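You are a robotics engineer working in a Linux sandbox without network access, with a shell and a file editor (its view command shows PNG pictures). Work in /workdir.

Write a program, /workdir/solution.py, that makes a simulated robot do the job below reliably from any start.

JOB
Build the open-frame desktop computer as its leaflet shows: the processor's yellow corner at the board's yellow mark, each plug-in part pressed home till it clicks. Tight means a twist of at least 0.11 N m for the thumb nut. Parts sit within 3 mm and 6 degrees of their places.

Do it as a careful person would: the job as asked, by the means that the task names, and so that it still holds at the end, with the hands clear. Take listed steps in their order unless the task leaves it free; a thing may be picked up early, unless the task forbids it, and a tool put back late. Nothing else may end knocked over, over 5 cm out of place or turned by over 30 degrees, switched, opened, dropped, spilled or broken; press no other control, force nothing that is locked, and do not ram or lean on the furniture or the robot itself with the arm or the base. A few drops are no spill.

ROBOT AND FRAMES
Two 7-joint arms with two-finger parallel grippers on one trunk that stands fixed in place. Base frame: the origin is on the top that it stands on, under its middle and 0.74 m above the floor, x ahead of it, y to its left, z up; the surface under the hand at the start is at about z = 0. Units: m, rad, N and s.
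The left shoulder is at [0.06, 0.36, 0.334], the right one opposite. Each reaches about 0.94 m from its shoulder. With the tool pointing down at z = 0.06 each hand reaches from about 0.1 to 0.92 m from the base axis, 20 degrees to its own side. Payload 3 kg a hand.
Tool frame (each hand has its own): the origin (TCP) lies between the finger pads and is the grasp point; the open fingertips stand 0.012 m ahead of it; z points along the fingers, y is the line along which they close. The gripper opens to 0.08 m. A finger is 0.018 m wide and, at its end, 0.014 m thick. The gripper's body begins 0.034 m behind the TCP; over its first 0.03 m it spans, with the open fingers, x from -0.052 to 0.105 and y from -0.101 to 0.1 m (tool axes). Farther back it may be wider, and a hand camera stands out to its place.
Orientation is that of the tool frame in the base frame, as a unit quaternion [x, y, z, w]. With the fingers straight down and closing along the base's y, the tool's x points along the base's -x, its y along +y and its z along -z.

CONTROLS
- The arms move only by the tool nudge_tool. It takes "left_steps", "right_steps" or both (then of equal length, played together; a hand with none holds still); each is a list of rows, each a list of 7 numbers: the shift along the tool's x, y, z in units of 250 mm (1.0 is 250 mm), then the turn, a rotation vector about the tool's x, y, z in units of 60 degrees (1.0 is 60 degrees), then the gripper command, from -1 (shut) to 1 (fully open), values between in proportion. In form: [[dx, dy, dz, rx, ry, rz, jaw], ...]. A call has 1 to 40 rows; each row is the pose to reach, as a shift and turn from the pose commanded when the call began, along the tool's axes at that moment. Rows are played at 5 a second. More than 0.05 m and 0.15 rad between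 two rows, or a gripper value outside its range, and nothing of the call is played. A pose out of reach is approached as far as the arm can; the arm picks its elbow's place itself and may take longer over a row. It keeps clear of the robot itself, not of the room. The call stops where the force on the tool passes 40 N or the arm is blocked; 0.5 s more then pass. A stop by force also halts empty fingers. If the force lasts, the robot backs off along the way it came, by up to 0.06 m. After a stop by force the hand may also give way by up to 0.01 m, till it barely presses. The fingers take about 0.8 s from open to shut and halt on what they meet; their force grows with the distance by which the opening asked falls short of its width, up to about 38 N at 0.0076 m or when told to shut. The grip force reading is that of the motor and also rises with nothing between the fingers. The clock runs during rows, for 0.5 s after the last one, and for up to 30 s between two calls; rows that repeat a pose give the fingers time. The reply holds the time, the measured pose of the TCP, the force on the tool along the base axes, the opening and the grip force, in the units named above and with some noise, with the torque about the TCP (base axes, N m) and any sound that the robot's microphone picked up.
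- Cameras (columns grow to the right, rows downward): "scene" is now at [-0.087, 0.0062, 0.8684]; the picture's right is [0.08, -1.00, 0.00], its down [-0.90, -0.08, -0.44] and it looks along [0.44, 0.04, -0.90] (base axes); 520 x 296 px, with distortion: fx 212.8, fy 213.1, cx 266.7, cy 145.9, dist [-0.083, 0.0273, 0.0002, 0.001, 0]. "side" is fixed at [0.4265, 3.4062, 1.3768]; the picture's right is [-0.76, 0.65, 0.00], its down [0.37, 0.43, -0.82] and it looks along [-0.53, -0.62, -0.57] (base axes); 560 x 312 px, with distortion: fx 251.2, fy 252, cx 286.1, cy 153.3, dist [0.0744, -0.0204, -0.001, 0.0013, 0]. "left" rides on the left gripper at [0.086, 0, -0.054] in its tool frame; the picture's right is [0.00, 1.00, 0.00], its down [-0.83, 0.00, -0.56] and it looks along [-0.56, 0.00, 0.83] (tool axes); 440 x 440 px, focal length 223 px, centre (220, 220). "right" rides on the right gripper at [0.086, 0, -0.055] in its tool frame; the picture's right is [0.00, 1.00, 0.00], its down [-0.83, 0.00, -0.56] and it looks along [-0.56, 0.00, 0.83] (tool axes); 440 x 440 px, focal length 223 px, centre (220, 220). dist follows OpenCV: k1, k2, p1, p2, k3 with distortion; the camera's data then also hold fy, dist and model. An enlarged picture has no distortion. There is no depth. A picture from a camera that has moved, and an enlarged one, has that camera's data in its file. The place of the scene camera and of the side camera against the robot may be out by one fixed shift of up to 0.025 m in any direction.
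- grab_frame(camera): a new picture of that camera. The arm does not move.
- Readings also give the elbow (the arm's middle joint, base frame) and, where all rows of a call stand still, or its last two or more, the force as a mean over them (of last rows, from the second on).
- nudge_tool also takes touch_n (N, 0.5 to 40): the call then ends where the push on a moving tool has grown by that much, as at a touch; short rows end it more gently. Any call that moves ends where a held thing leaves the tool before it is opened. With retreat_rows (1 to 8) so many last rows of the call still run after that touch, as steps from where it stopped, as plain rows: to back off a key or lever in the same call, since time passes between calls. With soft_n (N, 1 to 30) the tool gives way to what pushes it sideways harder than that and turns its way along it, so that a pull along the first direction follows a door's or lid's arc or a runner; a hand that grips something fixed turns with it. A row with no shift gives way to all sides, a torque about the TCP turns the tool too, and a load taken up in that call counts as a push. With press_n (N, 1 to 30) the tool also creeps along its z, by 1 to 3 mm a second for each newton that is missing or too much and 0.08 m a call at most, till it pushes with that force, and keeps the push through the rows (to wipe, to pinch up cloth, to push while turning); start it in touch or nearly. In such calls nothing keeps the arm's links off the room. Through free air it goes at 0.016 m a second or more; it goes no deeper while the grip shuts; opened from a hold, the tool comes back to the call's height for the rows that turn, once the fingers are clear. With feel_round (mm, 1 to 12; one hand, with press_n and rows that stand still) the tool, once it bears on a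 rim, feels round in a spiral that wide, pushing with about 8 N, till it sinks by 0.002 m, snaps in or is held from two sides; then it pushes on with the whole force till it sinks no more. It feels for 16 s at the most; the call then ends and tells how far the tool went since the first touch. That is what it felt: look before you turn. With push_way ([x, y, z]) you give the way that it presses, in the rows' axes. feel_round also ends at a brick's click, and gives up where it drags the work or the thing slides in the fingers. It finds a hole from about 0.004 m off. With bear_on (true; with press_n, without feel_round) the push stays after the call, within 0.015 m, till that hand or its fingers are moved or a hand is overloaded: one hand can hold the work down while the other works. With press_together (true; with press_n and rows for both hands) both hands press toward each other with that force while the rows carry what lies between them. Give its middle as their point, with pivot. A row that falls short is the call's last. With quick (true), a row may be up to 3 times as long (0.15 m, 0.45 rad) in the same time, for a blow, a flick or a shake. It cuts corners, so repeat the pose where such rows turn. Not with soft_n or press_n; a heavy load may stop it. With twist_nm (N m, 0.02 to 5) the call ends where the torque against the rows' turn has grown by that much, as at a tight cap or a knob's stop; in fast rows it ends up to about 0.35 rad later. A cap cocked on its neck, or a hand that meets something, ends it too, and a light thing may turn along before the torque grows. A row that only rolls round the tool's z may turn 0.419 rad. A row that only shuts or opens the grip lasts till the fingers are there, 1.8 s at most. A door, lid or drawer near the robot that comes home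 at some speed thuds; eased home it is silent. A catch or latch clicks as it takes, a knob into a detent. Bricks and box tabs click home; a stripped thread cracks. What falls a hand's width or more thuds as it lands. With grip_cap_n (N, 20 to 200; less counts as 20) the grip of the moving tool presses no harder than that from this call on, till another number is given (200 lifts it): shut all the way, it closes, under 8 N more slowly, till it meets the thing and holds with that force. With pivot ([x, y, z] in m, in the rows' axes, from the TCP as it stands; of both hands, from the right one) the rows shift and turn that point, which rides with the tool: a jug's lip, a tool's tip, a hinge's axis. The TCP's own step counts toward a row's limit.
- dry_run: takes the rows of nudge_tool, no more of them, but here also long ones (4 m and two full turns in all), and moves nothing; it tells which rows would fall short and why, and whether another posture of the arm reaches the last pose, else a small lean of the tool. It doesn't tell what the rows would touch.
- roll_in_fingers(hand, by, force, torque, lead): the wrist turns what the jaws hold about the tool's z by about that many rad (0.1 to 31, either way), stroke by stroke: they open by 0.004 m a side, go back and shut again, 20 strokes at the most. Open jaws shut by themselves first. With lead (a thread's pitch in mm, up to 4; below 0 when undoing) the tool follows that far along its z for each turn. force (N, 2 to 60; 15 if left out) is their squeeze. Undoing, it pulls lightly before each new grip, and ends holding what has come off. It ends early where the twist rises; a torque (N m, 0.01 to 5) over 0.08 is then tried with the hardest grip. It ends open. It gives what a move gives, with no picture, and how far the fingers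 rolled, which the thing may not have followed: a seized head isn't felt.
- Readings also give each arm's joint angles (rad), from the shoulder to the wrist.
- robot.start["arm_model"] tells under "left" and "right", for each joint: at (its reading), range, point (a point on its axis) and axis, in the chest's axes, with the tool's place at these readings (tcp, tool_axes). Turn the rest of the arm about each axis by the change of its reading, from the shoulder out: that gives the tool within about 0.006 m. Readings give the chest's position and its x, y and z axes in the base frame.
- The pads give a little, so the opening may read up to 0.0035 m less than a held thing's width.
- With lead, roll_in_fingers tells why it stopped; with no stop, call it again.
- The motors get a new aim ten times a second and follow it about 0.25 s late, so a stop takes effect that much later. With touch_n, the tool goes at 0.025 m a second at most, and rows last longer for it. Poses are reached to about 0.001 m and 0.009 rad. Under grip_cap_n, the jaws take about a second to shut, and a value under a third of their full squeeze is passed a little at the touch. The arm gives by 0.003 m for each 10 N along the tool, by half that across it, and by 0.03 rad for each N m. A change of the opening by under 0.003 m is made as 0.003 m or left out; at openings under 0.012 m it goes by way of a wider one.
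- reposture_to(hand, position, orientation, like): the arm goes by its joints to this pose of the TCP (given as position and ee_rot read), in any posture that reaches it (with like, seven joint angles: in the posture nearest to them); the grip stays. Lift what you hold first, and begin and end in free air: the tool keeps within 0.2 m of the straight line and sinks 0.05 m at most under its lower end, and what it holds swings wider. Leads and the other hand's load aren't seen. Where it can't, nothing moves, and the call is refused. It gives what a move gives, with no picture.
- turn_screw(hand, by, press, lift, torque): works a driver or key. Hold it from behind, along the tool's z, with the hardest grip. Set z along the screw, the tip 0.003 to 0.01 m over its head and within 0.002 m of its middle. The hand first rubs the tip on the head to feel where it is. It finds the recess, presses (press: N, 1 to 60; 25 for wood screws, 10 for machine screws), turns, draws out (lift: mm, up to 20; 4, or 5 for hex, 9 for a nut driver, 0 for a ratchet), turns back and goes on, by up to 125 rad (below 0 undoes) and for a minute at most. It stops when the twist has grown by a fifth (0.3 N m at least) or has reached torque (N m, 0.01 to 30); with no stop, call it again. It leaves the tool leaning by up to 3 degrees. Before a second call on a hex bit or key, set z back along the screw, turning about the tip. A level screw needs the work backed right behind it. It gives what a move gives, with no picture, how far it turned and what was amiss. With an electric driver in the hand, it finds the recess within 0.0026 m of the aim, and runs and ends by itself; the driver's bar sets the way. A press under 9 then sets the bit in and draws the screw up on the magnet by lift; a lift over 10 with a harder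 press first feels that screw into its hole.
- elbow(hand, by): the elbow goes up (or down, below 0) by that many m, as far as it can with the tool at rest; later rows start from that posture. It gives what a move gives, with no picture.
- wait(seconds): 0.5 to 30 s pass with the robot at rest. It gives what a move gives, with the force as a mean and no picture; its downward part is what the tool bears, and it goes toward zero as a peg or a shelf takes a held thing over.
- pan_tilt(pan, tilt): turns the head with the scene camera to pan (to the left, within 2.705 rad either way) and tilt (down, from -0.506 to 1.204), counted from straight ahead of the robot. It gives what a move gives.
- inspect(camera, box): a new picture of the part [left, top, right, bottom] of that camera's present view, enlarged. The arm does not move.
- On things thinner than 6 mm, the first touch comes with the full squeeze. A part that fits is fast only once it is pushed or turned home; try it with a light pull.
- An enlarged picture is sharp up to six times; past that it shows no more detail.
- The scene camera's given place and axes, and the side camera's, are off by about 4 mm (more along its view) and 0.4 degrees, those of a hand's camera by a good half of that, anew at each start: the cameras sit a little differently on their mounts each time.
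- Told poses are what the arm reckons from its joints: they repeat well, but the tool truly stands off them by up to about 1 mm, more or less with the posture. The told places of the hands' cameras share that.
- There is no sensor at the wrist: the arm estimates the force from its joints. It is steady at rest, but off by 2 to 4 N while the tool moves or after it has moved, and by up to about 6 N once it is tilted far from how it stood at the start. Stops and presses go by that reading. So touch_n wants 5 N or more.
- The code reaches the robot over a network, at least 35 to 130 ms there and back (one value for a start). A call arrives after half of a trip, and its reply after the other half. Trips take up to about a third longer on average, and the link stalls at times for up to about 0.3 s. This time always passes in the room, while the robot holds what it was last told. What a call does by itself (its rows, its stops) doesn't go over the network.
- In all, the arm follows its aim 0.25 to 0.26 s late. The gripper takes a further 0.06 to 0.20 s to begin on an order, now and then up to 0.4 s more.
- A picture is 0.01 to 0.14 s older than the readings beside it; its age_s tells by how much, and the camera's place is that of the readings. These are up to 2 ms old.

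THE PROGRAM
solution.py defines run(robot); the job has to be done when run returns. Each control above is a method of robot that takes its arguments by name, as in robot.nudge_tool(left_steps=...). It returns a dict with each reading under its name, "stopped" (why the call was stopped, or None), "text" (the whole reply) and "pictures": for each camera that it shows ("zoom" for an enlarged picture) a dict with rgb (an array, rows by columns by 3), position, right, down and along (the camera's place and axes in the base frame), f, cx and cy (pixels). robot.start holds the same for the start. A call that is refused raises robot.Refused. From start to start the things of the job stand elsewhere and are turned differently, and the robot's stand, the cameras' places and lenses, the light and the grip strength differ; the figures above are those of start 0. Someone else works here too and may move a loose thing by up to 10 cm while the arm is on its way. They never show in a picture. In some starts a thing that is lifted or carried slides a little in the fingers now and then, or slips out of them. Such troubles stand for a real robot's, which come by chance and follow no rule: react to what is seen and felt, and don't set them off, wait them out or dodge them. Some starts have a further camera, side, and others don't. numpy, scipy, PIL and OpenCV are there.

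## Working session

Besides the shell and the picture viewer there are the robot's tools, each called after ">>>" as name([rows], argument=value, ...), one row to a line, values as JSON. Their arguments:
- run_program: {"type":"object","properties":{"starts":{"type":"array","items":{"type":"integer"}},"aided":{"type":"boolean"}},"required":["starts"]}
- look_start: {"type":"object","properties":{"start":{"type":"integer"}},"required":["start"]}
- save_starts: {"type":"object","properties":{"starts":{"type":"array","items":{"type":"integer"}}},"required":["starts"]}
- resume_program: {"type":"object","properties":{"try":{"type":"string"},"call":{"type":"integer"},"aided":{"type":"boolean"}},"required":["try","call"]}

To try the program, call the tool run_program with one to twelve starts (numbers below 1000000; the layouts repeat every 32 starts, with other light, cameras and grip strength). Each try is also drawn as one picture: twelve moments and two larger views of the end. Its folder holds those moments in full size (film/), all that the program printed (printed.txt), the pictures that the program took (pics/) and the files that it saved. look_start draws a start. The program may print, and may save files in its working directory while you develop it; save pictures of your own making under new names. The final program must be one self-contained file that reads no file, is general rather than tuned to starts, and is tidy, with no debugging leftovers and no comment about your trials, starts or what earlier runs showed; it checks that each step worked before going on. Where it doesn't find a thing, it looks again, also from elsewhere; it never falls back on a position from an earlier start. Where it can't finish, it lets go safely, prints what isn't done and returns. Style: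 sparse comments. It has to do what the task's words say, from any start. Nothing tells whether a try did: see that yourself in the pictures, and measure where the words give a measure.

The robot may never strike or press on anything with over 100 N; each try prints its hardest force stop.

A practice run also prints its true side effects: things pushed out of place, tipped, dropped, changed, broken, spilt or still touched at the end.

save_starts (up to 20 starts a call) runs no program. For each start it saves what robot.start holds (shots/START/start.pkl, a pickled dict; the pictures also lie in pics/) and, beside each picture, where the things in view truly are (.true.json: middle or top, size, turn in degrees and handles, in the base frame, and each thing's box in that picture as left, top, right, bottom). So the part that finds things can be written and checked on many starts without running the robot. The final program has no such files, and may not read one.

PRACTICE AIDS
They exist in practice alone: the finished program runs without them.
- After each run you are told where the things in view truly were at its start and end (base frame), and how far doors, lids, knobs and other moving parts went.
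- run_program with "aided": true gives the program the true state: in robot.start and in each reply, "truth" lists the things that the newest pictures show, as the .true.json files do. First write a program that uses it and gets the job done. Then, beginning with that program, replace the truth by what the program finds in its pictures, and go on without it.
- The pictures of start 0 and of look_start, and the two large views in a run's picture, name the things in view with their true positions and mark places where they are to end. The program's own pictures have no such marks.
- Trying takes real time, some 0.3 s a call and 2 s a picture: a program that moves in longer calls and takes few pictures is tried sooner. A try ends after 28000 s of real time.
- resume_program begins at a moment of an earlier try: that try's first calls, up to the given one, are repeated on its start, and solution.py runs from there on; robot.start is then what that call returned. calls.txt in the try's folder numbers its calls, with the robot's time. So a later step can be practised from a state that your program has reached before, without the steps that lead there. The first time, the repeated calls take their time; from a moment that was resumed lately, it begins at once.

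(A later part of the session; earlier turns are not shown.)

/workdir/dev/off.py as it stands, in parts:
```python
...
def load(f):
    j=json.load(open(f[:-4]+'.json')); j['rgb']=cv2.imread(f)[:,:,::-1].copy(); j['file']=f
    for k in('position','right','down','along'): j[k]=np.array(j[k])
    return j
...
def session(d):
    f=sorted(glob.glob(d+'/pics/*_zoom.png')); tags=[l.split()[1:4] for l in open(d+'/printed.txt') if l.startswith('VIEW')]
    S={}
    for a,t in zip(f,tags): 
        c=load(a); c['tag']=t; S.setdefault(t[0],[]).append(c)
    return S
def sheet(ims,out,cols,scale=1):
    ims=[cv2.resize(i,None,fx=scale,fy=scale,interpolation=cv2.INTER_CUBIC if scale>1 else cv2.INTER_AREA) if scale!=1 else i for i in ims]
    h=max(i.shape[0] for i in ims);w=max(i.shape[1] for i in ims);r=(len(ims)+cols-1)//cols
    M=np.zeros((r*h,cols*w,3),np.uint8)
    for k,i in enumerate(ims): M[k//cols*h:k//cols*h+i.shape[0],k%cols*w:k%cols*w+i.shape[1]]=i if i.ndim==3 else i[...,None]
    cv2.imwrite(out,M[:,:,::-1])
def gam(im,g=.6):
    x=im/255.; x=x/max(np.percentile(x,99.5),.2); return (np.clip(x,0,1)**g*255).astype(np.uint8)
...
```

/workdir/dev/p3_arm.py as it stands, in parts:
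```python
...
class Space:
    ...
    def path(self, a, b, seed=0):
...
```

```bash
cd /workdir && cat dev/p3_arm.py dev/arm1.py dev/e1.py dev/off.py dev/dbg.py
```

```text
# ---------------------------------------------------------------- arm postures and paths

MOUNT = pose(86.0, 0, -54.5) @ pose(ry=-34.1) @ pose(rz=90)
HAND_BALLS = np.array([(0, y, -68, 38) for y in (-68, -23, 23, 68)] + [(82, 0, -66, 30), (45, 0, -88, 22)]
                      + [(0, y, -9, 21) for y in (-48, -16, 16, 48)], float)


def hand_down(x, y, z, yaw=0.0, lean=0.0):
    """Fingers down, the camera toward the robot at yaw 0; a lean of 34 has the camera look straight down."""
    return pose(x, y, z, rz=yaw) @ pose(ry=180 + lean)


def beads(a, b, radius):
    n = int(norm(np.subtract(b, a)) / radius) + 2
    return np.c_[np.linspace(a, b, n), np.full(n, radius)]


STAND = np.vstack([beads((5, 0, 120), (-160, 0, 830), 22), beads((-80, 0, 100), (42, 0, 100), 35),
                   [(0, 0, 30, 54), (-120, 0, 890, 75)]]
                  + [np.r_[beads((60, y, 130), (60, y, 300), 60), beads((55, y, 35), (-20, y, 35), 80)]
                     for y in (-360, 360)])


class Chain:
    """One arm's kinematics, with balls that cover its links."""

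    def __init__(self, model, chest):
        self.at, self.limits = np.array(model['at']), np.array(model['range'])
        self.points = P = apply(chest, 1000 * np.array(model['point']))
        self.axes = A = unit(np.array(model['axis']))
        tool = pose(*(1000 * np.array(model['tcp'])))
        tool[:3, :3] = Rotation.from_matrix(np.array(model['tool_axes']).T).as_matrix()
        self.tool = chest @ tool
        self.K = np.array([np.cross(np.eye(3), a) for a in A])
        fore = A[4] * np.sign(A[4] @ (P[4] - P[3]))
        balls = [(0, P[0] + s * A[1], 62) for s in (-55, 55)]
        balls += [(2, P[0] + t * (P[2] - P[0]), 60) for t in (0.3, 0.55, 0.8)]
        balls += [(2, P[3] + s * A[3], 62) for s in (-55, 55)]
        balls += [(4, P[4] - d * fore, 60) for d in (320, 250, 190)]
        balls += [(4, P[4] - d * fore + s * A[5], r) for d, r in ((125, 42), (62, 46), (0, 52)) for s in (-55, 55)]
        balls += [(6, apply(self.tool, (0, 0, -d)), 48) for d in (250, 187, 125)]
        balls += [(6, apply(self.tool, b[:3]), b[3]) for b in HAND_BALLS]
        self.link, self.middles, self.radii = (np.array(column) for column in zip(*balls))

    def links(self, Q):
        d = (np.atleast_2d(Q) - self.at)[..., None, None]
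        L = np.tile(np.eye(4), (len(d), 7, 1, 1))
        L[..., :3, :3] += np.sin(d) * self.K + (1 - np.cos(d)) * (self.K @ self.K)
        L[..., :3, 3] = self.points - (L[..., :3, :3] @ self.points[..., None])[..., 0]
        for i in range(1, 7):
            L[:, i] = L[:, i - 1] @ L[:, i]
        return L

    def tools(self, Q):
        return self.links(Q)[:, 6] @ self.tool

    def balls(self, Q, load=()):
        load = np.reshape(load, (-1, 4))
        L = self.links(Q)[:, np.r_[self.link, np.full(len(load), 6)]]
        middles = np.vstack([self.middles, apply(self.tool, load[:, :3])])
        return (L[..., :3, :3] @ middles[..., None])[..., 0] + L[..., :3, 3], np.r_[self.radii, load[:, 3]]

    def solve(self, T, Q, swing=None, rounds=45):
        """Joint angles for T from each seed in Q; `swing` asks for the elbow that far out of the upright plane."""
        Q = np.array(Q, float)
        swing = np.full(len(Q), np.nan) if swing is None else swing
        side = unit(np.cross((0, 0, 1), T[:3, 3] - 200 * T[:3, 2] - self.points[0]))
        for i in range(rounds + 1):
            L = self.links(Q)
            F = L[:, 6] @ self.tool
            a = (L[..., :3, :3] @ self.axes[..., None])[..., 0]
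            p = (L[..., :3, :3] @ self.points[..., None])[..., 0] + L[..., :3, 3]
            error = np.c_[(T[:3, 3] - F[:, :3, 3]) / 300,
                          Rotation.from_matrix(T[:3, :3] @ F[:, :3, :3].transpose(0, 2, 1)).as_rotvec()]
            if i == rounds:
                return Q, norm(error, axis=1) < 1.5e-3
            asked = np.isfinite(swing) * (0.4 if i < rounds - 10 else 0.0)
            row = (np.cross(a, p[:, 3:4] - p) @ side) * (np.arange(7) < 3) / 300 * asked[:, None]
            J = np.concatenate([np.cross(a, F[:, None, :3, 3] - p) / 300, a, row[..., None]], 2)
            error = np.c_[error, asked * (np.nan_to_num(swing) - (p[:, 3] - self.points[0]) @ side) / 300]
            for _ in range(2):
                step = np.linalg.solve(J @ J.transpose(0, 2, 1) + 2e-4 * np.eye(7), J @ error[..., None])[..., 0]
                stuck = ((Q <= self.limits[:, 0] + 0.03) & (step < 0)) | ((Q >= self.limits[:, 1] - 0.03) & (step > 0))
                if not stuck.any():
                    break
                J = J * ~stuck[..., None]
            step *= np.minimum(1, 0.4 / (norm(step, axis=1, keepdims=True) + 1e-9))
            Q = np.clip(Q + step, self.limits[:, 0] + 0.03, self.limits[:, 1] - 0.03)

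    def postures(self, T, near, spare=0):
        way = T[:3, 3] - 200 * T[:3, 2] - self.points[0]
        heading = np.arctan2(way[1], way[0]) * self.axes[0, 2]
        seeds = [(s, heading, 0.25, 0, 2.3, 0, 0.9, roll) for s in (0, -90, 90, -190, 190) for roll in (-2.6, -0.8, 1.0)]
        loose = np.vstack([near, np.random.default_rng(spare).uniform(*self.limits.T, (spare, 7))])
        seeds = np.vstack([seeds, np.c_[np.full(len(loose), np.nan), loose]])
        Q, solved = self.solve(T, seeds[:, 1:], seeds[:, 0])
        return Q[solved]

    def strain(self, Q):
        margin = np.minimum(Q - self.limits[:, 0], self.limits[:, 1] - Q)
        wanted = np.array([0.3, 0.3, 0.3, 0.14, 0.3, 0.3, 0.3])
        elbow = self.balls(Q)[0][:, 5:7, 2].mean(1)
        return (3 * (np.maximum(0, 1 - margin / wanted) ** 2).sum(1) + 0.35 * np.abs(Q[:, [2, 4]]).sum(1)
                + np.maximum(0, 560 - elbow) / 200)


def box_distance(P, T, half):
    d = np.abs(apply(inv(T), P)) - half
    return norm(np.maximum(d, 0), axis=-1) + np.minimum(d.max(-1), 0)


def ball_distance(P, balls):
    square = (P * P).sum(-1)[..., None] + (balls[:, :3] ** 2).sum(1) - 2 * P @ balls[:, :3].T
    return (np.sqrt(np.maximum(square, 0)) - balls[:, 3]).min(-1)


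class Space:
    """What an arm has to keep off: the room's boxes, the things' boxes, the robot's stand and the other arm."""

    def __init__(self, chain, room, things, other, load=()):
        self.chain, self.room, self.things, self.load = chain, room, things, load
        self.balls = np.vstack([STAND, np.reshape(other, (-1, 4))])

    def clearance(self, Q, in_transit=True):
        P, r = self.chain.balls(Q, self.load)
        P, r = P[:, 2:], r[2:]
        hand = len(self.chain.radii) - len(HAND_BALLS) - 2
        own = ball_distance(P[:, 5:], self.balls) - r[5:]
        far = ball_distance(P[:, :5], self.balls[np.abs(self.balls[:, 1] - self.chain.points[0, 1]) > 1]) - r[:5]
        upper = (norm(P[:, hand - 3:, None] - np.concatenate([self.chain.balls(Q)[0][:, :2], P[:, :3]], 1)[:, None],
                      axis=-1).min(2) - 60 - r[hand - 3:])
        free = np.min([box_distance(P, *b) for b in self.room], 0) - r
        low = np.min([P[..., 2]] + [box_distance(P, *b) for b in self.things], 0) - r
        if not in_transit:
            own, free, low = own[:, :hand + 1], free[:, :hand + 6], low[:, :hand]
        return np.hstack([own, far, upper, free, low]).min(1)

    def passable(self, a, b, margin):
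        return self.clearance(np.linspace(a, b, int(np.abs(b - a).max() / 0.03) + 2)).min() > margin

    def path(self, a, b, seed=0):
        margin = min(18.0, self.clearance(np.array([a, b])).min() - 2.0)
        if self.passable(a, b, margin):
            return [a, b]
        rng = np.random.default_rng(seed)
        trees = [[(a, None)], [(b, None)]]
        for k in range(900):
            middle = a + rng.uniform() * (b - a)
            aim = np.clip(middle + rng.normal(size=7) * min(1.2, 0.15 + k / 150), *(self.chain.limits.T + [[0.1], [-0.1]]))
            tips = []
            for tree in (trees if k % 2 else trees[::-1]):
                node = min(tree, key=lambda n: norm(n[0] - aim))
                line = np.linspace(node[0], aim, int(np.abs(aim - node[0]).max() / 0.03) + 2)
                blocked = np.flatnonzero(self.clearance(line) <= margin)
                if len(blocked):
                    if blocked[0] < 6:
                        break
                    aim = line[blocked[0] - 3]
                tree.append((aim, node))
                tips.append((tree[-1], not len(blocked)))
            if len(tips) == 2 and tips[1][1]:
                halves = [[], []]
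                for half, (node, _) in zip(halves, tips if k % 2 else tips[::-1]):
                    while node:
                        half.append(node[0])
                        node = node[1]
                return self.shortened(halves[0][::-1] + halves[1][1:], margin)
        return None

    def shortened(self, path, margin):
        for _ in range(2):
            points = [q for a, b in zip(path, path[1:]) for q in np.linspace(a, b, 4)[:-1]] + [path[-1]]
            path, i = [points[0]], 0
            while i < len(points) - 1:
                i = next((j for j in range(len(points) - 1, i + 1, -1) if self.passable(points[i], points[j], margin)), i + 1)
                path.append(points[i])
            path = path[::-1]
        return path


import time
np.set_printoptions(suppress=True,precision=3,linewidth=170)
def show(T):
    return np.round(np.r_[T[:3,3],Rotation.from_matrix(T[:3,:3]).as_euler('xyz',degrees=True)],2).tolist()
def readT(r,side):
    T=np.eye(4); T[:3,:3]=Rotation.from_quat(r[side+'_ee_rot']).as_matrix(); T[:3,3]=1000*np.array(r[side+'_position']); return T
def roomof(x,y):
    return [(pose(x+600,0,0),np.array([500,2000,2000.])),(pose(0,y-1120,0),np.array([2000,500,2000.])),(pose(x,y,133,ry=36)@pose(x=40),np.array([42,210,165.]))]
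class Arm:
    def __init__(s,robot,side):
        s.robot,s.side=robot,side; st=robot.start
        s.ch=Chain(st['arm_model'][side],pose(*(1000*np.array(st['chest position'])))); s.take(st); s.cmd=s.T; s.jaw=1.; s.load=()
        s.room=roomof(583,90); s.things=[(pose(300,0,0),np.array([400,700,55.]))]
    def take(s,r):
        s.r=r; s.T=readT(r,s.side); s.q=np.array(r[s.side+'_joint angles'])
    def space(s):
        P,r=s.other.ch.balls(s.other.q); return Space(s.ch,s.room,s.things,np.c_[P[0],r],s.load)
    def go(s,T):
        sp=s.space(); t=time.time()
        for spare in(0,60,300):
            Q=s.ch.postures(T,s.q,spare)
            if not len(Q): continue
            c=sp.clearance(Q); cost=s.ch.strain(Q)+np.maximum(0,30-c)/15+.1*np.abs(Q-s.q).max(1)+100*(c<0)
            if cost.min()<3: break
        if not len(Q) or cost.min()>100: print('NO POSTURE',show(T),len(Q) and c.max()); return False
        path=sp.path(s.q,Q[cost.argmin()])
        if path is None: print('NO PATH',show(T)); return False
        for a,b in zip(path,path[1:]):
            n=int(np.abs(b-a)[:6].max()/1.2)+1
            for q in np.linspace(a,b,n+1)[1:]:
                G=T if np.allclose(q,path[-1]) else s.ch.tools(q)[0]
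                try: r=s.robot.reposture_to(hand=s.side,position=(G[:3,3]/1000).tolist(),orientation=Rotation.from_matrix(G[:3,:3]).as_quat().tolist(),like=q.tolist())
                except s.robot.Refused as e: print('REFUSED',e,q); s.cmd=s.T; return False
                s.take(r); s.cmd=G
                if r['stopped'] or np.abs(s.q-q).max()>.1: print('ODD',r['stopped'],s.q-q)
        if len(path)>2 or cost.min()>2: print('go',s.side,show(T),len(path),'cost %.1f'%cost.min(),s.q)
        return True
    def nudge(s,G,jaw=None,step=40,hold=0,**kw):
        if jaw is not None: s.jaw=jaw/40-1
        d=untwist(inv(s.cmd)@G); n=int(max(norm(d[:3])/step,norm(d[3:])/7))+1
        rows=[(np.r_[d[:3]/250,d[3:]/60]*k/n).tolist()+[s.jaw] for k in range(1,n+1)]; rows+=[rows[-1]]*hold
        r=s.robot.nudge_tool(**{s.side+'_steps':rows},**kw); s.take(r); s.cmd=s.T if r['stopped'] else G
        return r
    def aim(s,P,dist,yaw=0,lean=0):
        T=hand_down(0,0,0,yaw,lean); cam=T@MOUNT
        return s.go(shifted(T,*(np.array(P)-dist*cam[:3,2]-cam[:3,3])))
    def zoom(s,z,P=None,tag=''):
        u=v=220
        if P is not None:
            Q=apply(inv(s.T@MOUNT),P); u,v=np.clip(Q[:2]/Q[2]*223+220,220/z,440-220/z)
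        h=220/z; r=s.robot.inspect(camera=s.side,box=[float(u-h),float(v-h),float(u+h),float(v+h)]); print('VIEW',tag,s.side,z,show(s.T),show(s.other.T)); return r
def arms(robot):
    L,R=Arm(robot,'left'),Arm(robot,'right'); L.other,R.other=R,L; return L,R
def run(robot):
    L,R=arms(robot)
    L.room=R.room=roomof(683,90)
    R.go(hand_down(400,-330,300))
    H=hand_down(400,100,250,0)
    L.go(H)
    L.zoom(2,apply(H,(0,-30,-10)),'own');L.zoom(2,apply(H,(0,30,-10)),'own'); L.zoom(6,apply(H,(0,42,0)),'own')
    for yaw in (0,90,180,45):
        L.go(hand_down(400,100,250,yaw))
        R.aim((400,100,290),300,90,-48); R.zoom(1.8,tag='hand'); R.zoom(4,apply(L.T,(0,0,-15)),'hand')
    L.go(hand_down(400,100,300,90,-90)); R.zoom(1.8,apply(L.T,(0,0,-15)),tag='hand')
    L.nudge(L.cmd,10,hold=5); print(L.r['left_grip_width']); R.zoom(6,apply(L.T,(0,0,0)),'hand')
    L.go(hand_down(400,100,250,90)); R.zoom(6,apply(L.T,(0,0,-10)),'hand')
    L.zoom(4,apply(L.T,(0,0,-10)),'own')
    L.nudge(L.cmd,0,hold=5); print(L.r['left_grip_width'],L.r['left_finger_force']); R.zoom(6,apply(L.T,(0,0,-10)),'hand')
    L.zoom(4,apply(L.T,(0,0,-10)),'own')
    L.nudge(L.cmd,80,hold=5)
    R.go(hand_down(450,-330,300))
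    for yaw,lean in((0,0),(-90,0),(-90,34),(90,0),(180,0),(180,-20),(-135,15)):
        if L.aim((158,-147,10),240,yaw,lean): L.zoom(2.6,tag='gpu')
    L.go(hand_down(400,300,300))
    for yaw,lean in((0,34),(0,15),(-90,0),(90,0),(180,0),(-135,-10)):
        if R.aim((282,-291,16),200,yaw,lean): R.zoom(6,tag='button')
import json,glob,os,sys,numpy as np,cv2
from scipy.spatial.transform import Rotation as Rot
def load(f):
    j=json.load(open(f[:-4]+'.json')); j['rgb']=cv2.imread(f)[:,:,::-1].copy(); j['file']=f
    for k in('position','right','down','along'): j[k]=np.array(j[k])
    return j
def camRT(c):
    M=np.c_[c['right'],c['down'],c['along']]; U,_,V=np.linalg.svd(M); return U@V,c['position']
def session(d):
    f=sorted(glob.glob(d+'/pics/*_zoom.png')); tags=[l.split()[1:4] for l in open(d+'/printed.txt') if l.startswith('VIEW')]
    S={}
    for a,t in zip(f,tags): 
        c=load(a); c['tag']=t; S.setdefault(t[0],[]).append(c)
    return S
def sheet(ims,out,cols,scale=1):
    ims=[cv2.resize(i,None,fx=scale,fy=scale,interpolation=cv2.INTER_CUBIC if scale>1 else cv2.INTER_AREA) if scale!=1 else i for i in ims]
    h=max(i.shape[0] for i in ims);w=max(i.shape[1] for i in ims);r=(len(ims)+cols-1)//cols
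    M=np.zeros((r*h,cols*w,3),np.uint8)
    for k,i in enumerate(ims): M[k//cols*h:k//cols*h+i.shape[0],k%cols*w:k%cols*w+i.shape[1]]=i if i.ndim==3 else i[...,None]
    cv2.imwrite(out,M[:,:,::-1])
def gam(im,g=.6):
    x=im/255.; x=x/max(np.percentile(x,99.5),.2); return (np.clip(x,0,1)**g*255).astype(np.uint8)
for _f in ('p0_base','p1_fit','p2_parts','dbg'):
    if os.path.exists(f'/workdir/dev/{_f}.py'): exec(open(f'/workdir/dev/{_f}.py').read())
np.set_printoptions(suppress=True,precision=3,linewidth=170)
def camT(c):
    T=np.eye(4); T[:3,:3],p=camRT(c); T[:3,3]=p*1000; return T
def ortho(view,T,x0,x1,y0,y1,res=.15,gridmm=10,g=.6):
    xs=np.arange(x0,x1,res); ys=np.arange(y1,y0,-res); X,Y=np.meshgrid(xs,ys)
    uv=view.project(apply(T,np.stack([X,Y,0*X],-1))).astype(np.float32)
    im=cv2.remap(gam(view.rgb,g),uv,None,cv2.INTER_CUBIC)
    if gridmm:
        ov=im.copy()
        for x in np.arange(np.ceil(x0/gridmm)*gridmm,x1,gridmm):
            u=int(round((x-x0)/res)); cv2.line(ov,(u,0),(u,im.shape[0]),(0,255,255),1); cv2.putText(im,'%d'%x,(u+2,12),0,.4,(255,255,0),1)
        for y in np.arange(np.ceil(y0/gridmm)*gridmm,y1,gridmm):
            v=int(round((y1-y)/res)); cv2.line(ov,(0,v),(im.shape[1],v),(0,255,255),1); cv2.putText(im,'%d'%y,(2,v-2),0,.4,(255,255,0),1)
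        im=cv2.addWeighted(im,.75,ov,.25,0)
    return im
def bind(shape):
    """per sample: solid, vertex a, vertex b, t"""
    out=[]
    for s in shape.samples:
        so=shape.solids[int(s[14])]; best=None
        for a,b,n1,n2 in so.edges:
            if np.allclose(n1,s[6:9]) and np.allclose(n2,s[9:12]):
                t=(s[:3]-a)@(b-a)/((b-a)@(b-a))
                if -1e-6<=t<=1+1e-6 and norm(a+t*(b-a)-s[:3])<1e-5: best=(a,b,t);break
        a,b,t=best
        out.append((int(s[14]),norm(so.points-a,axis=1).argmin(),norm(so.points-b,axis=1).argmin(),t))
    return out
def bundle(build,par,pics,T,C=None,sigC=(1e-4,)*6,sigT=(3,3,3,1,1,2),sigD=(.4,.4,.4,.08,.08,.08),ground='table',reach=(1.5,1.5,1,1,.7,.7,.5,.5,.4,.4),sigP=2.,fixed=(),D=None,step=1.5,others=None):
    """T: part pose; C: camera correction; D: per-view deviation"""
    C=np.eye(4) if C is None else C; par=dict(par); names=[k for k in par if k not in fixed]; par0=dict(par)
    views=[View(c,c['T'] if 'T' in c else camT(c),c.get('others',())) for c in pics]; told=[v.T for v in views]
    D=np.zeros((len(pics),6)) if D is None else D.copy(); totC=np.zeros(6); totT=np.zeros(6); n=len(names)
    for span in reach:
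        sh=Shape(build(par),step)
        off=np.cumsum([0]+[len(s.points) for s in sh.solids])
        ia=np.zeros(len(sh.samples),int); ib=ia.copy(); tt=np.zeros(len(ia))
        for i,so in enumerate(sh.solids):
            m=np.flatnonzero(sh.samples[:,14]==i)
            if not len(m): continue
            A=np.array([e[0] for e in so.edges]);B=np.array([e[1] for e in so.edges]); P=sh.samples[m,:3]
            t=np.clip(((P[:,None]-A)*(B-A)).sum(-1)/np.maximum(((B-A)**2).sum(-1),1e-12),0,1); d=norm(A+t[...,None]*(B-A)-P[:,None],axis=-1); e=d.argmin(1)
            tt[m]=t[np.arange(len(m)),e]
            ia[m]=off[i]+norm(so.points[None]-A[e][:,None],axis=-1).argmin(1); ib[m]=off[i]+norm(so.points[None]-B[e][:,None],axis=-1).argmin(1)
        dV=[(np.vstack([s.points for s in build({**par,k:par[k]+.01})])-sh.points)/.01 for k in names]
        sh.samples=np.c_[sh.samples,np.arange(len(ia))]
        Js=[];R=[]
        for i,v in enumerate(views):
            v.T=told[i]@C@twist(D[i])
            o=Outline(sh,T,v,ground,most=3000)
            if len(o.uv)<4: continue
            px=max(2.,span*np.median(o.scale)); st=max(1.,round(px/6)); offs,found=peaks(o,int(np.ceil(px/st)),st)
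            J=np.zeros((len(offs),n+12+6*len(views))); ids=o.samples[:,15].astype(int)
            for k in range(n):
                d=dV[k][ia[ids]]*(1-tt[ids,None])+dV[k][ib[ids]]*tt[ids,None]
                if d.any(): J[:,k]=((v.project(apply(T,o.points+.01*d))-o.uv)*o.across).sum(1)/.01
            J[:,n:n+6]=o.slopes(T,T); Jc=-o.slopes(T,v.T); J[:,n+6:n+12]=Jc; J[:,n+12+6*i:n+18+6*i]=Jc
            Js.append(J);R.append(np.c_[offs,found,o.weight,np.full(len(offs),px)])
        J=np.vstack(Js);offs,found,wt,px=np.vstack(R).T
        sig=np.maximum(np.r_[[sigP]*n,sigT,sigC,np.tile(sigD,len(views))],1e-4); tot=np.r_[[par[k]-par0[k] for k in names],totT,totC,D.ravel()]
        x=np.zeros(J.shape[1])
        for width in(1,.6,.4,.3):
            w=wt*found/(1+((offs-J@x)/(width*px))**2)**2/(.5*px)**2
            H=J.T*w@J+np.diag(sig**-2.); x=np.linalg.solve(H,J.T*w@offs-tot/sig**2)
        for k,nm in enumerate(names): par[nm]+=x[k]
        T=T@twist(x[n:n+6]); totT+=x[n:n+6]; C=C@twist(x[n+6:n+12]); totC+=x[n+6:n+12]; D+=x[n+12:].reshape(-1,6)
    sd=np.sqrt(np.diag(np.linalg.inv(H)))
    print(' '.join('%s=%.2f%s'%(k,par[k],'?' if sd[i]>.15 else '') for i,k in enumerate(names)))
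    print('T',show(T),'C',np.round(untwist(C),2),'score %.2f'%((wt*found*np.exp(-((offs-J@x)/(.6*px))**2)).sum()/wt.sum()))
    for i,v in enumerate(views): v.T=told[i]@C@twist(D[i])
    return par,T,C,D,views,Shape(build(par),step)
class P_(dict):
    __getattr__=dict.__getitem__
def slotp(name,x,y,a,b,h): return {name+'x':x,name+'y':y,name+'a':a,name+'b':b,name+'h':h}
def slotb(p,n,paint,z0=0,**k): return box(p[n+'x']-p[n+'a'],p[n+'x']+p[n+'a'],p[n+'y']-p[n+'b'],p[n+'y']+p[n+'b'],z0,p[n+'h'],paint,**k)
def overlay(view, things, scale=2, ground='any', g=.6):
    x=view.rgb/255.; x=x/max(np.percentile(x,99.5),.2); im=(np.clip(x,0,1)**g*255).astype(np.uint8)
    im=cv2.resize(im,None,fx=scale,fy=scale,interpolation=cv2.INTER_CUBIC)
    for shape,T in things:
        o=Outline(shape,T,view,ground,most=4000)
        for (u,v),w in zip((o.uv+.5)*scale-.5,o.weight):
            cv2.circle(im,(int(round(u*16)),int(round(v*16))),16,(255,0,255) if w>.4 else (0,255,255),-1,cv2.LINE_AA,4)
    return im
def show(T):
    return np.round(np.r_[T[:3,3],Rotation.from_matrix(T[:3,:3]).as_euler('xyz',degrees=True)],2).tolist()
```

```bash
cd /workdir && cat t2.py t3.py t5.py t7.py; cat tr.py mont.py; ls v | head -100; ls start0 start0/pics shots/0 shots/0/pics
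```

```text
import sys,time,pickle; sys.path.insert(0,'dev')
from off import *
S=session('runs/005_start0')
pics=S['board']+[load(f) for f in sorted(glob.glob('runs/003_start0/pics/*zoom.png'))[:8]]
def b0(p):
    p=P_(p)
    sol=[box(-p.w,p.w,-p.w,p.w,-p.t,0,'pcb'),box(-85,-61,-51,56,0,31,'steel',weight=0)]
    for x in(-p.r,p.r):
        for y in (-p.r,p.r): sol+=[disc(x,y,p.R,.03,'gold')]
    return sol
def b1(p):
    p=P_(p)
    sol=[box(-p.w,p.w,-p.w,p.w,-p.t,0,'pcb'),slotb(p,'io','steel',-.5,bevel=.6)]
    for x in(-p.r,p.r):
        for y in (-p.r,p.r): sol+=[disc(x,y,p.R,.03,'gold')]
    for n,c in dict(wl='black',usb='steel',m1='black',m2='black',pw='cream',bt='black',pci='cream',drv='black',cpu='black').items(): sol.append(slotb(p,n,c))
    for n in ('wl','usb','m1','m2','pw','bt','pci'): sol.append(box(p[n+'x']-p[n+'a']+p[n+'i'],p[n+'x']+p[n+'a']-p[n+'i'],p[n+'y']-p[n+'b']+p[n+'i'],p[n+'y']+p[n+'b']-p[n+'i'],p[n+'h'],p[n+'h']+.02,'mouth'))
    sol.append(box(p.cpux-p.g,p.cpux+p.g,p.cpuy-p.g,p.cpuy+p.g,0,p.cpuh+.05,'gold'))
    for sx in(-1,1):
        for sy in(-1,1):
            sol.append(box(p.cpux+sx*p.ko,p.cpux+sx*p.ki,p.cpuy+sy*p.ko,p.cpuy+sy*p.kl,p.cpuh,p.kh,'steel'))
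            sol.append(box(p.cpux+sx*p.ko,p.cpux+sx*p.kl,p.cpuy+sy*p.ko,p.cpuy+sy*p.ki,p.cpuh,p.kh,'steel'))
            sol.append(box(p.drvx+sx*p.dl,p.drvx+sx*p.do,p.drvy+sy*p.dwi,p.drvy+sy*p.dwo,0,p.dh,'black'))
        sol.append(box(p.drvx+sx*p.di,p.drvx+sx*p.do,p.drvy-p.dwo,p.drvy+p.dwo,0,p.dh,'black'))
        sol.append(lathe(p.pinx,p.piny+sx*p.pind,[(p.pinr,0),(p.pinr,p.pinh-2),(p.pint,p.pinh)],'gold'))
    for k in range(6):
        y=p.cy0+k*p.cp
        sol.append(box(p.chx-p.cha,p.chx+p.cha,y-p.cha,y+p.cha,0,p.chh,'frame'))
        sol.append(lathe(p.cax,y,[(p.car,0),(p.car,p.cah)],'steel'))
    sol.append(prism([(p.tx,p.ty),(p.tx+p.ts,p.ty),(p.tx,p.ty+p.ts)],0,.05,'yellow'))
    return sol

par,T,C,D=pickle.load(open('v/board.pk','rb'))
for k in par: par[k]*=76/76.25
par.update(r=76,m1a=3.7,m2a=3.7,m1b=66.3,m2b=66.3,m1x=35,m2x=56,t=2.4,w=85,**{n+'i':1.6 for n in ('wl','usb','m1','m2','pw','bt','pci')})
par,T,C,D,views,sh=bundle(b1,par,pics,T,C,sigC=(3,3,3,.4,.4,.4),D=D,reach=(.7,.7,.5,.5,.4,.4,.4),fixed=('r',))
print(D.std(0))
pickle.dump((par,T,C,D),open('v/board2.pk','wb'))
import sys,time,pickle; sys.path.insert(0,'dev')
from off import *
S=session('runs/005_start0')
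CL=pickle.load(open('v/board2.pk','rb'))[2]
ims=[]
def fr(p):
    p=P_(p)
    sol=[prism(rounded(-p.w,p.w,-p.w,p.w,p.rr),0,p.h,'frame'),box(-p.sw,p.sw,p.s0,p.s1,p.h,p.h+.3,'stripe')]
    for x in(-p.r,p.r):
        for y in (-p.r,p.r): sol+=[lathe(x+p.ox,y+p.oy,[(p.sr,p.h),(p.sr,p.top-p.tl),(p.tr,p.top)],'steel')]
    return sol
par=dict(w=107.5,rr=10,h=8,sw=100,s0=-105,s1=-97,r=76,ox=0,oy=0,sr=2,top=38,tl=3,tr=1)
v=View(S['frame'][0],camT(S['frame'][0])@CL)
ims.append(ortho(v,pose(363,80,8,rz=-91),-115,115,-115,115,.3))
par,T,C,D,views,sh=bundle(fr,par,S['frame'],pose(363,80,0,rz=-91),CL,sigT=(3,3,.3,.2,.2,2),reach=(3,3,2,2,1.5,1,1,.7,.7,.5,.5))
ims.append(overlay(views[1],[(sh,T)],2)[:766,:766]); 
def cpu(p):
    p=P_(p)
    return [box(-p.w,p.w,-p.w,p.w,0,p.t,'pcb'),box(-p.l,p.l,-p.l,p.l,p.t,p.h,'steel',bevel=.35),prism([(-p.a,-p.a),(-p.a+p.s,-p.a),(-p.a,-p.a+p.s)],p.h,p.h+.05,'yellow')]
par,T,C,D,views,sh=bundle(cpu,dict(w=20,t=1.6,l=16.5,h=4.8,a=15.5,s=12),S['cpu'],pose(530,299,0,rz=92),CL,sigT=(3,3,.3,.2,.2,2),step=1)
ims.append(overlay(views[2],[(sh,T)],1))
def sp(p):
    p=P_(p)
    return [lathe(0,0,[(p.r,0),(p.r,p.h-.4),(p.r-.4,p.h)],'gold',32),disc(0,0,p.i,p.h+.03,'mouth',32)]
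par,T,C,D,views,sh=bundle(sp,dict(r=6,h=14,i=3.1),S['spacer'],pose(515,217,0),CL,sigT=(3,3,.3,.2,.2,0),step=.7)
ims.append(overlay(views[1],[(sh,T)],1))
def nut(p):
    p=P_(p)
    return [lathe(0,0,[(p.r,0),(p.r,p.h)],'red',32),disc(0,0,p.i,p.h+.03,'mouth',32)]
par,T,C,D,views,sh=bundle(nut,dict(r=8,h=10,i=3.1),S['nut'],pose(331,220,0),CL,sigT=(3,3,.3,.2,.2,0),step=.7)
ims.append(overlay(views[1],[(sh,T)],1))
a=np.zeros((766,1532,3),np.uint8); a[:,:766]=ims[0][:766,:766]; a[:,766:]=ims[1]
b=np.zeros((440,1532,3),np.uint8); b[:,:1320]=np.hstack(ims[2:])
sheet([np.vstack([a,b])],'v/a.png',1)
import sys,time,pickle; sys.path.insert(0,'dev')
from off import *
S=session('runs/005_start0'); C=pickle.load(open('v/CR.pk','rb'))
ims=[]
def rack(p):
    p=P_(p)
    sol=[prism(rounded(-p.a,p.a,-p.b,p.b,p.rr),0,p.h,'rack')]
    for n in('m1','m2','pw','wl','usb','bt','g','gr'): sol.append(slotb(p,n,'rack'))
    for n in('bt','g'): sol.append(box(p[n+'x']-p[n+'u'],p[n+'x']+p[n+'u'],p[n+'y']-p[n+'v'],p[n+'y']+p[n+'v'],p[n+'h'],p[n+'h']+.03,'mouth'))
    for n in('m1','m2'):
        x,y=p[n+'x'],p[n+'y']
        sol.append(box(x-p.ma,x+p.ma,y-p.mb,y+p.mb,p.m0,p.mt,'red',bevel=.4))
        sol.append(box(x-p.la,x+p.la,y+p.l0,y+p.l1,p.lz,p.mt+.3,'white'))
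    sol.append(box(p.Px-p.Pa,p.Px+p.Pa,p.Py-p.Pb,p.Py+p.Pb,p.P0,p.Pt,'purple',bevel=.6))
    sol.append(box(p.Ux-p.Ua,p.Ux+p.Ua,p.Uy-p.Ub,p.Uy+p.Ub,p.U0,p.Ut,'yellow',bevel=1.2))
    sol.append(box(p.Wx-p.Wa,p.Wx+p.Wa,p.Wy-p.Wb,p.Wy+p.Wb,10,p.Wt,'pcb'))
    sol.append(box(p.Wx-p.Sa,p.Wx+p.Sa,p.Wy-p.Sb,p.Wy,p.S0,p.St,'steel'))
    return sol
par=dict(a=115,b=117.5,rr=6,h=8,btu=3.2,btv=5.7,gu=42,gv=1.1,ma=2.8,mb=66.5,m0=15,mt=43,la=3.3,l0=30,l1=63,lz=37,Px=-5,Py=61,Pa=4.5,Pb=25,P0=20,Pt=49,Ux=85,Uy=26,Ua=9,Ub=4,U0=21,Ut=52,Wx=85,Wy=73.5,Wa=10.5,Wb=.8,Wt=41,Sa=9,Sb=3,S0=18,St=39)
for a in(('m1',-88,36,6,69,14),('m2',-50,36,6,69,14),('pw',-5,61,9,29,17),('wl',85,74,16,6.5,14),('usb',85,26,11.5,7.5,18),('bt',35,-11,7.7,10.5,15),('g',-20,-85,47,6.3,17),('gr',0,-97,60,3.5,20)): par.update(slotp(*a))
pics=S['rack']+S['mem']+S['small']
par,T,C,D,views,sh=bundle(rack,par,pics,pose(360,-180,0,rz=-90),C,sigC=(2,2,2,.2,.2,.2),sigT=(3,3,.3,.2,.2,2),reach=(2.5,2,2,1.5,1.5,1,1,.7,.7,.5,.5),fixed=('a','b'))
print(D.std(0)); pickle.dump(C,open('v/CR2.pk','wb'))
ims+= [overlay(views[i],[(sh,T)],1.2) for i in(4,7,9,12,14,17)]
def sink(p):
    p=P_(p)
    sol=[box(x-p.t,x+p.t,-p.w,p.w,p.b,p.h,'steel') for x in np.arange(-9,10)*p.pitch]+[box(-p.w,p.w,-p.w,p.w,0,p.b,'steel'),box(-p.ew,p.ew,-p.el,p.el,p.e0,p.e1,'steel')]
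    sol+=[disc(0,s*p.hy,p.hr,p.e1+.03,'mouth') for s in(-1,1)]+[lathe(x*p.d,y*p.d,[(p.pr,p.h),(p.pr,p.top-1),(p.pr-.5,p.top)],'steel',16) for x in(-1,1) for y in (-1,1)]
    return sol
par,T,C,D,views,sh=bundle(sink,dict(t=.6,w=28,b=6,h=34,pitch=3.045,ew=7.5,el=42.5,e0=4,e1=6,hy=36.5,hr=2.8,d=23.5,pr=1.5,top=40),S['sink'],pose(541,85,0,rz=-90),C,sigT=(3,3,.3,.2,.2,2),reach=(1.2,1,1,.7,.7,.5,.5))
ims+= [overlay(views[i],[(sh,T)],1.2) for i in(2,4)]
def drive(p):
    p=P_(p)
    return [box(-p.a,p.a,-p.b,p.b,0,p.t,'black'),box(-p.a2,p.a2,-p.b2,p.b2,p.t,p.m,'teal')]+[box(-p.a2,p.a2,y-p.f,y+p.f,p.m,p.h,'teal') for y in np.arange(-2,3)*p.pitch]
par,T,C,D,views,sh=bundle(drive,dict(a=40,b=10,t=2,a2=39,b2=10,m=8,h=13,f=1,pitch=4.5),S['drive'],pose(516,-189,0,rz=-74),C,sigT=(3,3,.3,.2,.2,2),reach=(1.5,1.2,1,1,.7,.7,.5,.5))
ims+= [overlay(views[i],[(sh,T)],1.2) for i in(2,)]
sheet(ims,'v/a.png',3)
import sys,time,pickle; sys.path.insert(0,'dev')
from off import *
d='runs/007_start0'
S=session(d); CR=pickle.load(open('v/CR2.pk','rb')); CL=pickle.load(open('v/board2.pk','rb'))[2]
print({k:len(v) for k,v in S.items()})
L=[l for l in open(d+'/printed.txt') if l.startswith('VIEW hand')]
ims=[]
for i,(c,l) in enumerate(zip(S['hand'],L)):
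    o=eval(l[l.rindex('['):]); H=pose(*o); v=View(c,camT(c)@CR)
    front=abs(H[1,0])>.7
    if i in(0,2,4,6): ims.append(ortho(v,H@(pose(rx=-90,rz=90) if front else pose(rx=-90)),-130,130,-40,200,.5,20,.5))
    if i in(1,3,10,11): ims.append(ortho(v,H@(pose(rx=-90,rz=90) if front else pose(rx=-90)),*((-70,70,-20,60,.27) if i==3 else (-35,35,-20,45,.135)),5,.45))
sheet(ims,'v/a.png',3)
sheet([gam(c['rgb'],.5) for c in S['gpu'][:6]+S['button']+[S['own'][i] for i in (1,2,4)]+S['hand'][9:10]],'v/b.png',4,.85)
import json,glob,sys
def truth(s):
    T={}
    for f in sorted(glob.glob(f'shots/{s}/pics/*.true.json')):
        for t in json.load(open(f))['things']:
            T[(t['name'],tuple(t['centre']))]=t
    return sorted(T.values(),key=lambda t:t['name'])
if __name__=='__main__':
  for s in sys.argv[1:]:
    print('==',s)
    for t in truth(s):
        print('  ',t['name'][:14].ljust(14),t['centre'],t['yaw'],t['tilt'],t['foot_top_z'], {k:v for k,v in t.items() if k not in ('name','centre','yaw','tilt','foot_top_z','box','size')} or '', t['size'] if s=='1' else '')
import sys
from PIL import Image, ImageDraw
def mont(files,out,cols=2,scale=1.0,label=True):
    ims=[Image.open(f).convert('RGB') for f in files]
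    if scale!=1: ims=[i.resize((int(i.width*scale),int(i.height*scale)),Image.LANCZOS) for i in ims]
    w=max(i.width for i in ims);h=max(i.height for i in ims)
    rows=(len(ims)+cols-1)//cols
    M=Image.new('RGB',(w*cols,h*rows))
    for k,i in enumerate(ims):
        if label: ImageDraw.Draw(i).text((2,2),'/'.join(files[k].split('/')[-3:]).replace('pics/','').replace('.png',''),fill=(255,255,0))
        M.paste(i,((k%cols)*w,(k//cols)*h))
    M.save(out)
if __name__=='__main__':
    mont(sys.argv[4:],sys.argv[1],int(sys.argv[2]),float(sys.argv[3]))
CR.pk
CR2.pk
a.png
b.png
board.pk
board2.pk
shots/0:
pics
start.pkl

shots/0/pics:
000_left.json
000_left.png
000_left.true.json
000_right.json
000_right.png
000_right.true.json
000_scene.json
000_scene.png
000_scene.true.json
000_side.json
000_side.png
000_side.true.json

start0:
pics

start0/pics:
000_left.json
000_left.png
000_right.json
000_right.png
000_scene.json
000_scene.png
000_side.json
000_side.png
```

View /workdir/start0/pics/000_scene.png

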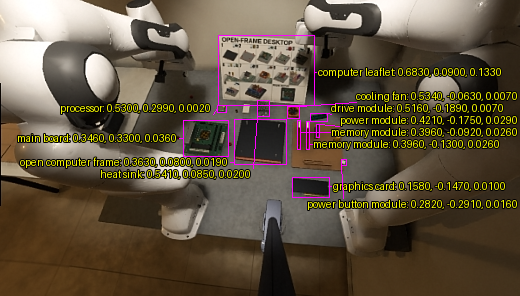

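```bash
cd /workdir && cat > t8.py <<'E'
import sys,time,pickle; sys.path.insert(0,'dev')
from off import *
d='runs/007_start0'
S=session(d); CR=pickle.load(open('v/CR2.pk','rb')); CL=pickle.load(open('v/board2.pk','rb'))[2]
print({k:len(v) for k,v in S.items()})
sheet([gam(c['rgb'],.5) for c in S['gpu'][:6]+S['button']],'v/b.png',4,1)
E
python t8.py; python tr.py 0 1 7; cat shots/0/pics/000_scene.true.json | head -60; ls runs/007_start0 runs/003_start0/pics runs/002_start0/pics
```

```text
{'own': 5, 'hand': 12, 'gpu': 6, 'button': 6}
== 0
   brass spacer   [0.515, 0.217, 0.007] 65.0 0 [0.0, 0.014]  
   brass spacer   [0.544, 0.466, 0.007] 140.0 0 [0.0, 0.014]  
   computer leafl [0.683, 0.09, 0.133] -90.0 0 [0.0, 0.265]  
   cooling fan    [0.534, -0.063, 0.007] -91.0 0 [0.0, 0.014]  
   drive module   [0.516, -0.189, 0.007] -74.0 0 [0.0, 0.013]  
   graphics card  [0.158, -0.147, 0.01] 89.0 90 [0.0, 0.019]  
   heat sink      [0.541, 0.085, 0.02] -90.0 0 [0.0, 0.04]  
   main board     [0.346, 0.33, 0.036] -92.0 0 [0.02, 0.053]  
   memory module  [0.396, -0.092, 0.026] -90.0 0 [0.009, 0.043]  
   memory module  [0.396, -0.13, 0.026] -90.0 0 [0.009, 0.043]  
   open computer  [0.363, 0.08, 0.019] -91.0 0 [0.0, 0.038]  
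   power button m [0.282, -0.291, 0.016] -79.0 90 [0.008, 0.024]  
   power module   [0.421, -0.175, 0.029] -90.0 0 [0.009, 0.049]  
   processor      [0.53, 0.299, 0.002] 92.0 0 [0.0, 0.005]  
   thumb nut      [0.395, 0.43, 0.005] 117.0 0 [0.0, 0.01]  
   thumb nut      [0.587, 0.47, 0.005] 130.0 0 [0.0, 0.01]  
== 1
   boot stick     [0.365, -0.466, 0.03] -87.0 0 [0.009, 0.052]  [0.018, 0.008, 0.042]
   brass spacer   [0.449, 0.104, 0.007] 180.0 0 [0.0, 0.014]  [0.012, 0.012, 0.014]
   brass spacer   [0.591, 0.228, 0.007] 123.0 0 [0.0, 0.014]  [0.012, 0.012, 0.014]
   brass spacer   [0.512, 0.227, 0.007] -122.0 0 [0.0, 0.014]  [0.012, 0.012, 0.014]
   cooling fan    [0.528, -0.212, 0.007] -80.0 0 [0.0, 0.014]  [0.056, 0.056, 0.014]
   drive module   [0.556, -0.32, 0.007] -73.0 0 [0.0, 0.013]  [0.08, 0.02, 0.013]
   graphics card  [0.452, -0.553, 0.014] -33.0 99 [-0.001, 0.029]  [0.152, 0.019, 0.07]
   heat sink      [0.53, -0.076, 0.02] -86.0 0 [0.0, 0.04]  [0.056, 0.085, 0.04]
   main board     [0.33, 0.17, 0.036] -90.0 0 [0.02, 0.053]  [0.17, 0.17, 0.033]
   memory module  [0.365, -0.293, 0.026] -87.0 0 [0.009, 0.043]  [0.006, 0.133, 0.034]
   memory module  [0.367, -0.331, 0.026] -87.0 0 [0.009, 0.043]  [0.006, 0.133, 0.034]
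   open computer  [0.353, -0.061, 0.019] -88.0 0 [0.0, 0.038]  [0.215, 0.215, 0.038]
   power button m [0.23, -0.214, 0.008] 60.0 90 [0.0, 0.016]  [0.016, 0.016, 0.026]
   power module   [0.394, -0.374, 0.029] -87.0 0 [0.009, 0.049]  [0.009, 0.05, 0.04]
   processor      [0.509, 0.148, 0.002] 168.0 0 [0.0, 0.005]  [0.04, 0.04, 0.005]
   wireless card  [0.413, -0.463, 0.025] -87.0 3 [0.009, 0.041]  [0.021, 0.004, 0.032]
== 7
   boot stick     [0.336, -0.465, 0.03] -90.0 0 [0.009, 0.052]  
   brass spacer   [0.442, 0.096, 0.007] 84.0 0 [0.0, 0.014]  
   cooling fan    [0.48, -0.23, 0.007] -90.0 0 [0.0, 0.014]  
   drive module   [0.544, -0.423, 0.007] -173.0 0 [0.0, 0.013]  
   graphics card  [0.394, -0.575, 0.01] -162.0 90 [0.0, 0.019]  
   heat sink      [0.476, -0.124, 0.02] -82.0 0 [0.0, 0.04]  
   main board     [0.318, 0.131, 0.036] -95.0 0 [0.02, 0.053]  
   memory module  [0.346, -0.292, 0.026] -90.0 0 [0.009, 0.043]  
   memory module  [0.346, -0.33, 0.026] -90.0 0 [0.009, 0.043]  
   open computer  [0.297, -0.141, 0.019] 1.0 0 [0.0, 0.038]  
   power button m [0.264, -0.365, 0.016] -52.0 90 [0.008, 0.024]  
   power module   [0.371, -0.375, 0.029] -90.0 0 [0.009, 0.049]  
   processor      [0.484, -0.024, 0.016] -5.0 0 [0.014, 0.019]  
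   thumb nut      [0.469, 0.216, 0.005] -104.0 0 [0.0, 0.01]  
   thumb nut      [0.484, 0.139, 0.005] 74.0 0 [0.0, 0.01]  
   wireless card  [0.384, -0.465, 0.025] -90.0 3 [0.009, 0.041]  
{"time_s": 0.0, "things": [{"name": "open computer frame", "centre": [0.363, 0.08, 0.019], "size": [0.215, 0.215, 0.038], "yaw": -91.0, "tilt": 0, "foot_top_z": [0.0, 0.038], "box": [234, 119, 286, 164]}, {"name": "main board", "centre": [0.346, 0.33, 0.036], "size": [0.17, 0.17, 0.033], "yaw": -92.0, "tilt": 0, "foot_top_z": [0.02, 0.053], "box": [183, 120, 228, 156]}, {"name": "brass spacer", "centre": [0.515, 0.217, 0.007], "size": [0.012, 0.012, 0.014], "yaw": 65.0, "tilt": 0, "foot_top_z": [0.0, 0.014]}, {"name": "brass spacer", "centre": [0.544, 0.466, 0.007], "size": [0.012, 0.012, 0.014], "yaw": 140.0, "tilt": 0, "foot_top_z": [0.0, 0.014]}, {"name": "processor", "centre": [0.53, 0.299, 0.002], "size": [0.04, 0.04, 0.005], "yaw": 92.0, "tilt": 0, "foot_top_z": [0.0, 0.005], "box": [217, 105, 226, 112]}, {"name": "thumb nut", "centre": [0.395, 0.43, 0.005], "size": [0.016, 0.016, 0.01], "yaw": 117.0, "tilt": 0, "foot_top_z": [0.0, 0.01]}, {"name": "thumb nut", "centre": [0.587, 0.47, 0.005], "size": [0.016, 0.016, 0.01], "yaw": 130.0, "tilt": 0, "foot_top_z": [0.0, 0.01]}, {"name": "memory module", "centre": [0.396, -0.092, 0.026], "size": [0.006, 0.133, 0.034], "yaw": -90.0, "tilt": 0, "foot_top_z": [0.009, 0.043], "box": [297, 120, 300, 149]}, {"name": "memory module", "centre": [0.396, -0.13, 0.026], "size": [0.006, 0.133, 0.034], "yaw": -90.0, "tilt": 0, "foot_top_z": [0.009, 0.043], "box": [306, 121, 309, 149]}, {"name": "graphics card", "centre": [0.158, -0.147, 0.01], "size": [0.152, 0.019, 0.07], "yaw": 89.0, "tilt": 90, "foot_top_z": [0.0, 0.019], "box": [292, 177, 329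, 197]}, {"name": "power module", "centre": [0.421, -0.175, 0.029], "size": [0.009, 0.05, 0.04], "yaw": -90.0, "tilt": 0, "foot_top_z": [0.009, 0.049], "box": [316, 124, 319, 137]}, {"name": "power button module", "centre": [0.282, -0.291, 0.016], "size": [0.016, 0.016, 0.026], "yaw": -79.0, "tilt": 90, "foot_top_z": [0.008, 0.024], "box": [341, 159, 346, 165]}, {"name": "drive module", "centre": [0.516, -0.189, 0.007], "size": [0.08, 0.02, 0.013], "yaw": -74.0, "tilt": 0, "foot_top_z": [0.0, 0.013], "box": [310, 113, 327, 121]}, {"name": "heat sink", "centre": [0.541, 0.085, 0.02], "size": [0.056, 0.085, 0.04], "yaw": -90.0, "tilt": 0, "foot_top_z": [0.0, 0.04], "box": [257, 100, 269, 116]}, {"name": "cooling fan", "centre": [0.534, -0.063, 0.007], "size": [0.056, 0.056, 0.014], "yaw": -91.0, "tilt": 0, "foot_top_z": [0.0, 0.014], "box": [287, 106, 299, 118]}, {"name": "computer leaflet", "centre": [0.683, 0.09, 0.133], "size": [0.42, 0.193, 0.265], "yaw": -90.0, "tilt": 0, "foot_top_z": [0.0, 0.265], "box": [218, 35, 314, 105]}]}runs/002_start0/pics:
000_left.json
000_left.png
000_right.json
000_right.png
000_scene.json
000_scene.png
000_side.json
000_side.png
001_zoom.json
001_zoom.png
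002_zoom.json
002_zoom.png
003_zoom.json
003_zoom.png
004_zoom.json
004_zoom.png
005_zoom.json
005_zoom.png
006_zoom.json
006_zoom.png
007_zoom.json
007_zoom.png
008_zoom.json
008_zoom.png
009_zoom.json
009_zoom.png

runs/003_start0/pics:
000_left.json
000_left.png
000_right.json
000_right.png
000_scene.json
000_scene.png
000_side.json
000_side.png
004_zoom.json
004_zoom.png
005_zoom.json
005_zoom.png
006_zoom.json
006_zoom.png
007_zoom.json
007_zoom.png
008_zoom.json
008_zoom.png
011_zoom.json
011_zoom.png
013_zoom.json
013_zoom.png
016_zoom.json
016_zoom.png
021_right.json
021_right.png
022_zoom.json
022_zoom.png

runs/007_start0:
calls.txt
film
film.png
pics
printed.txt
solution.py
```

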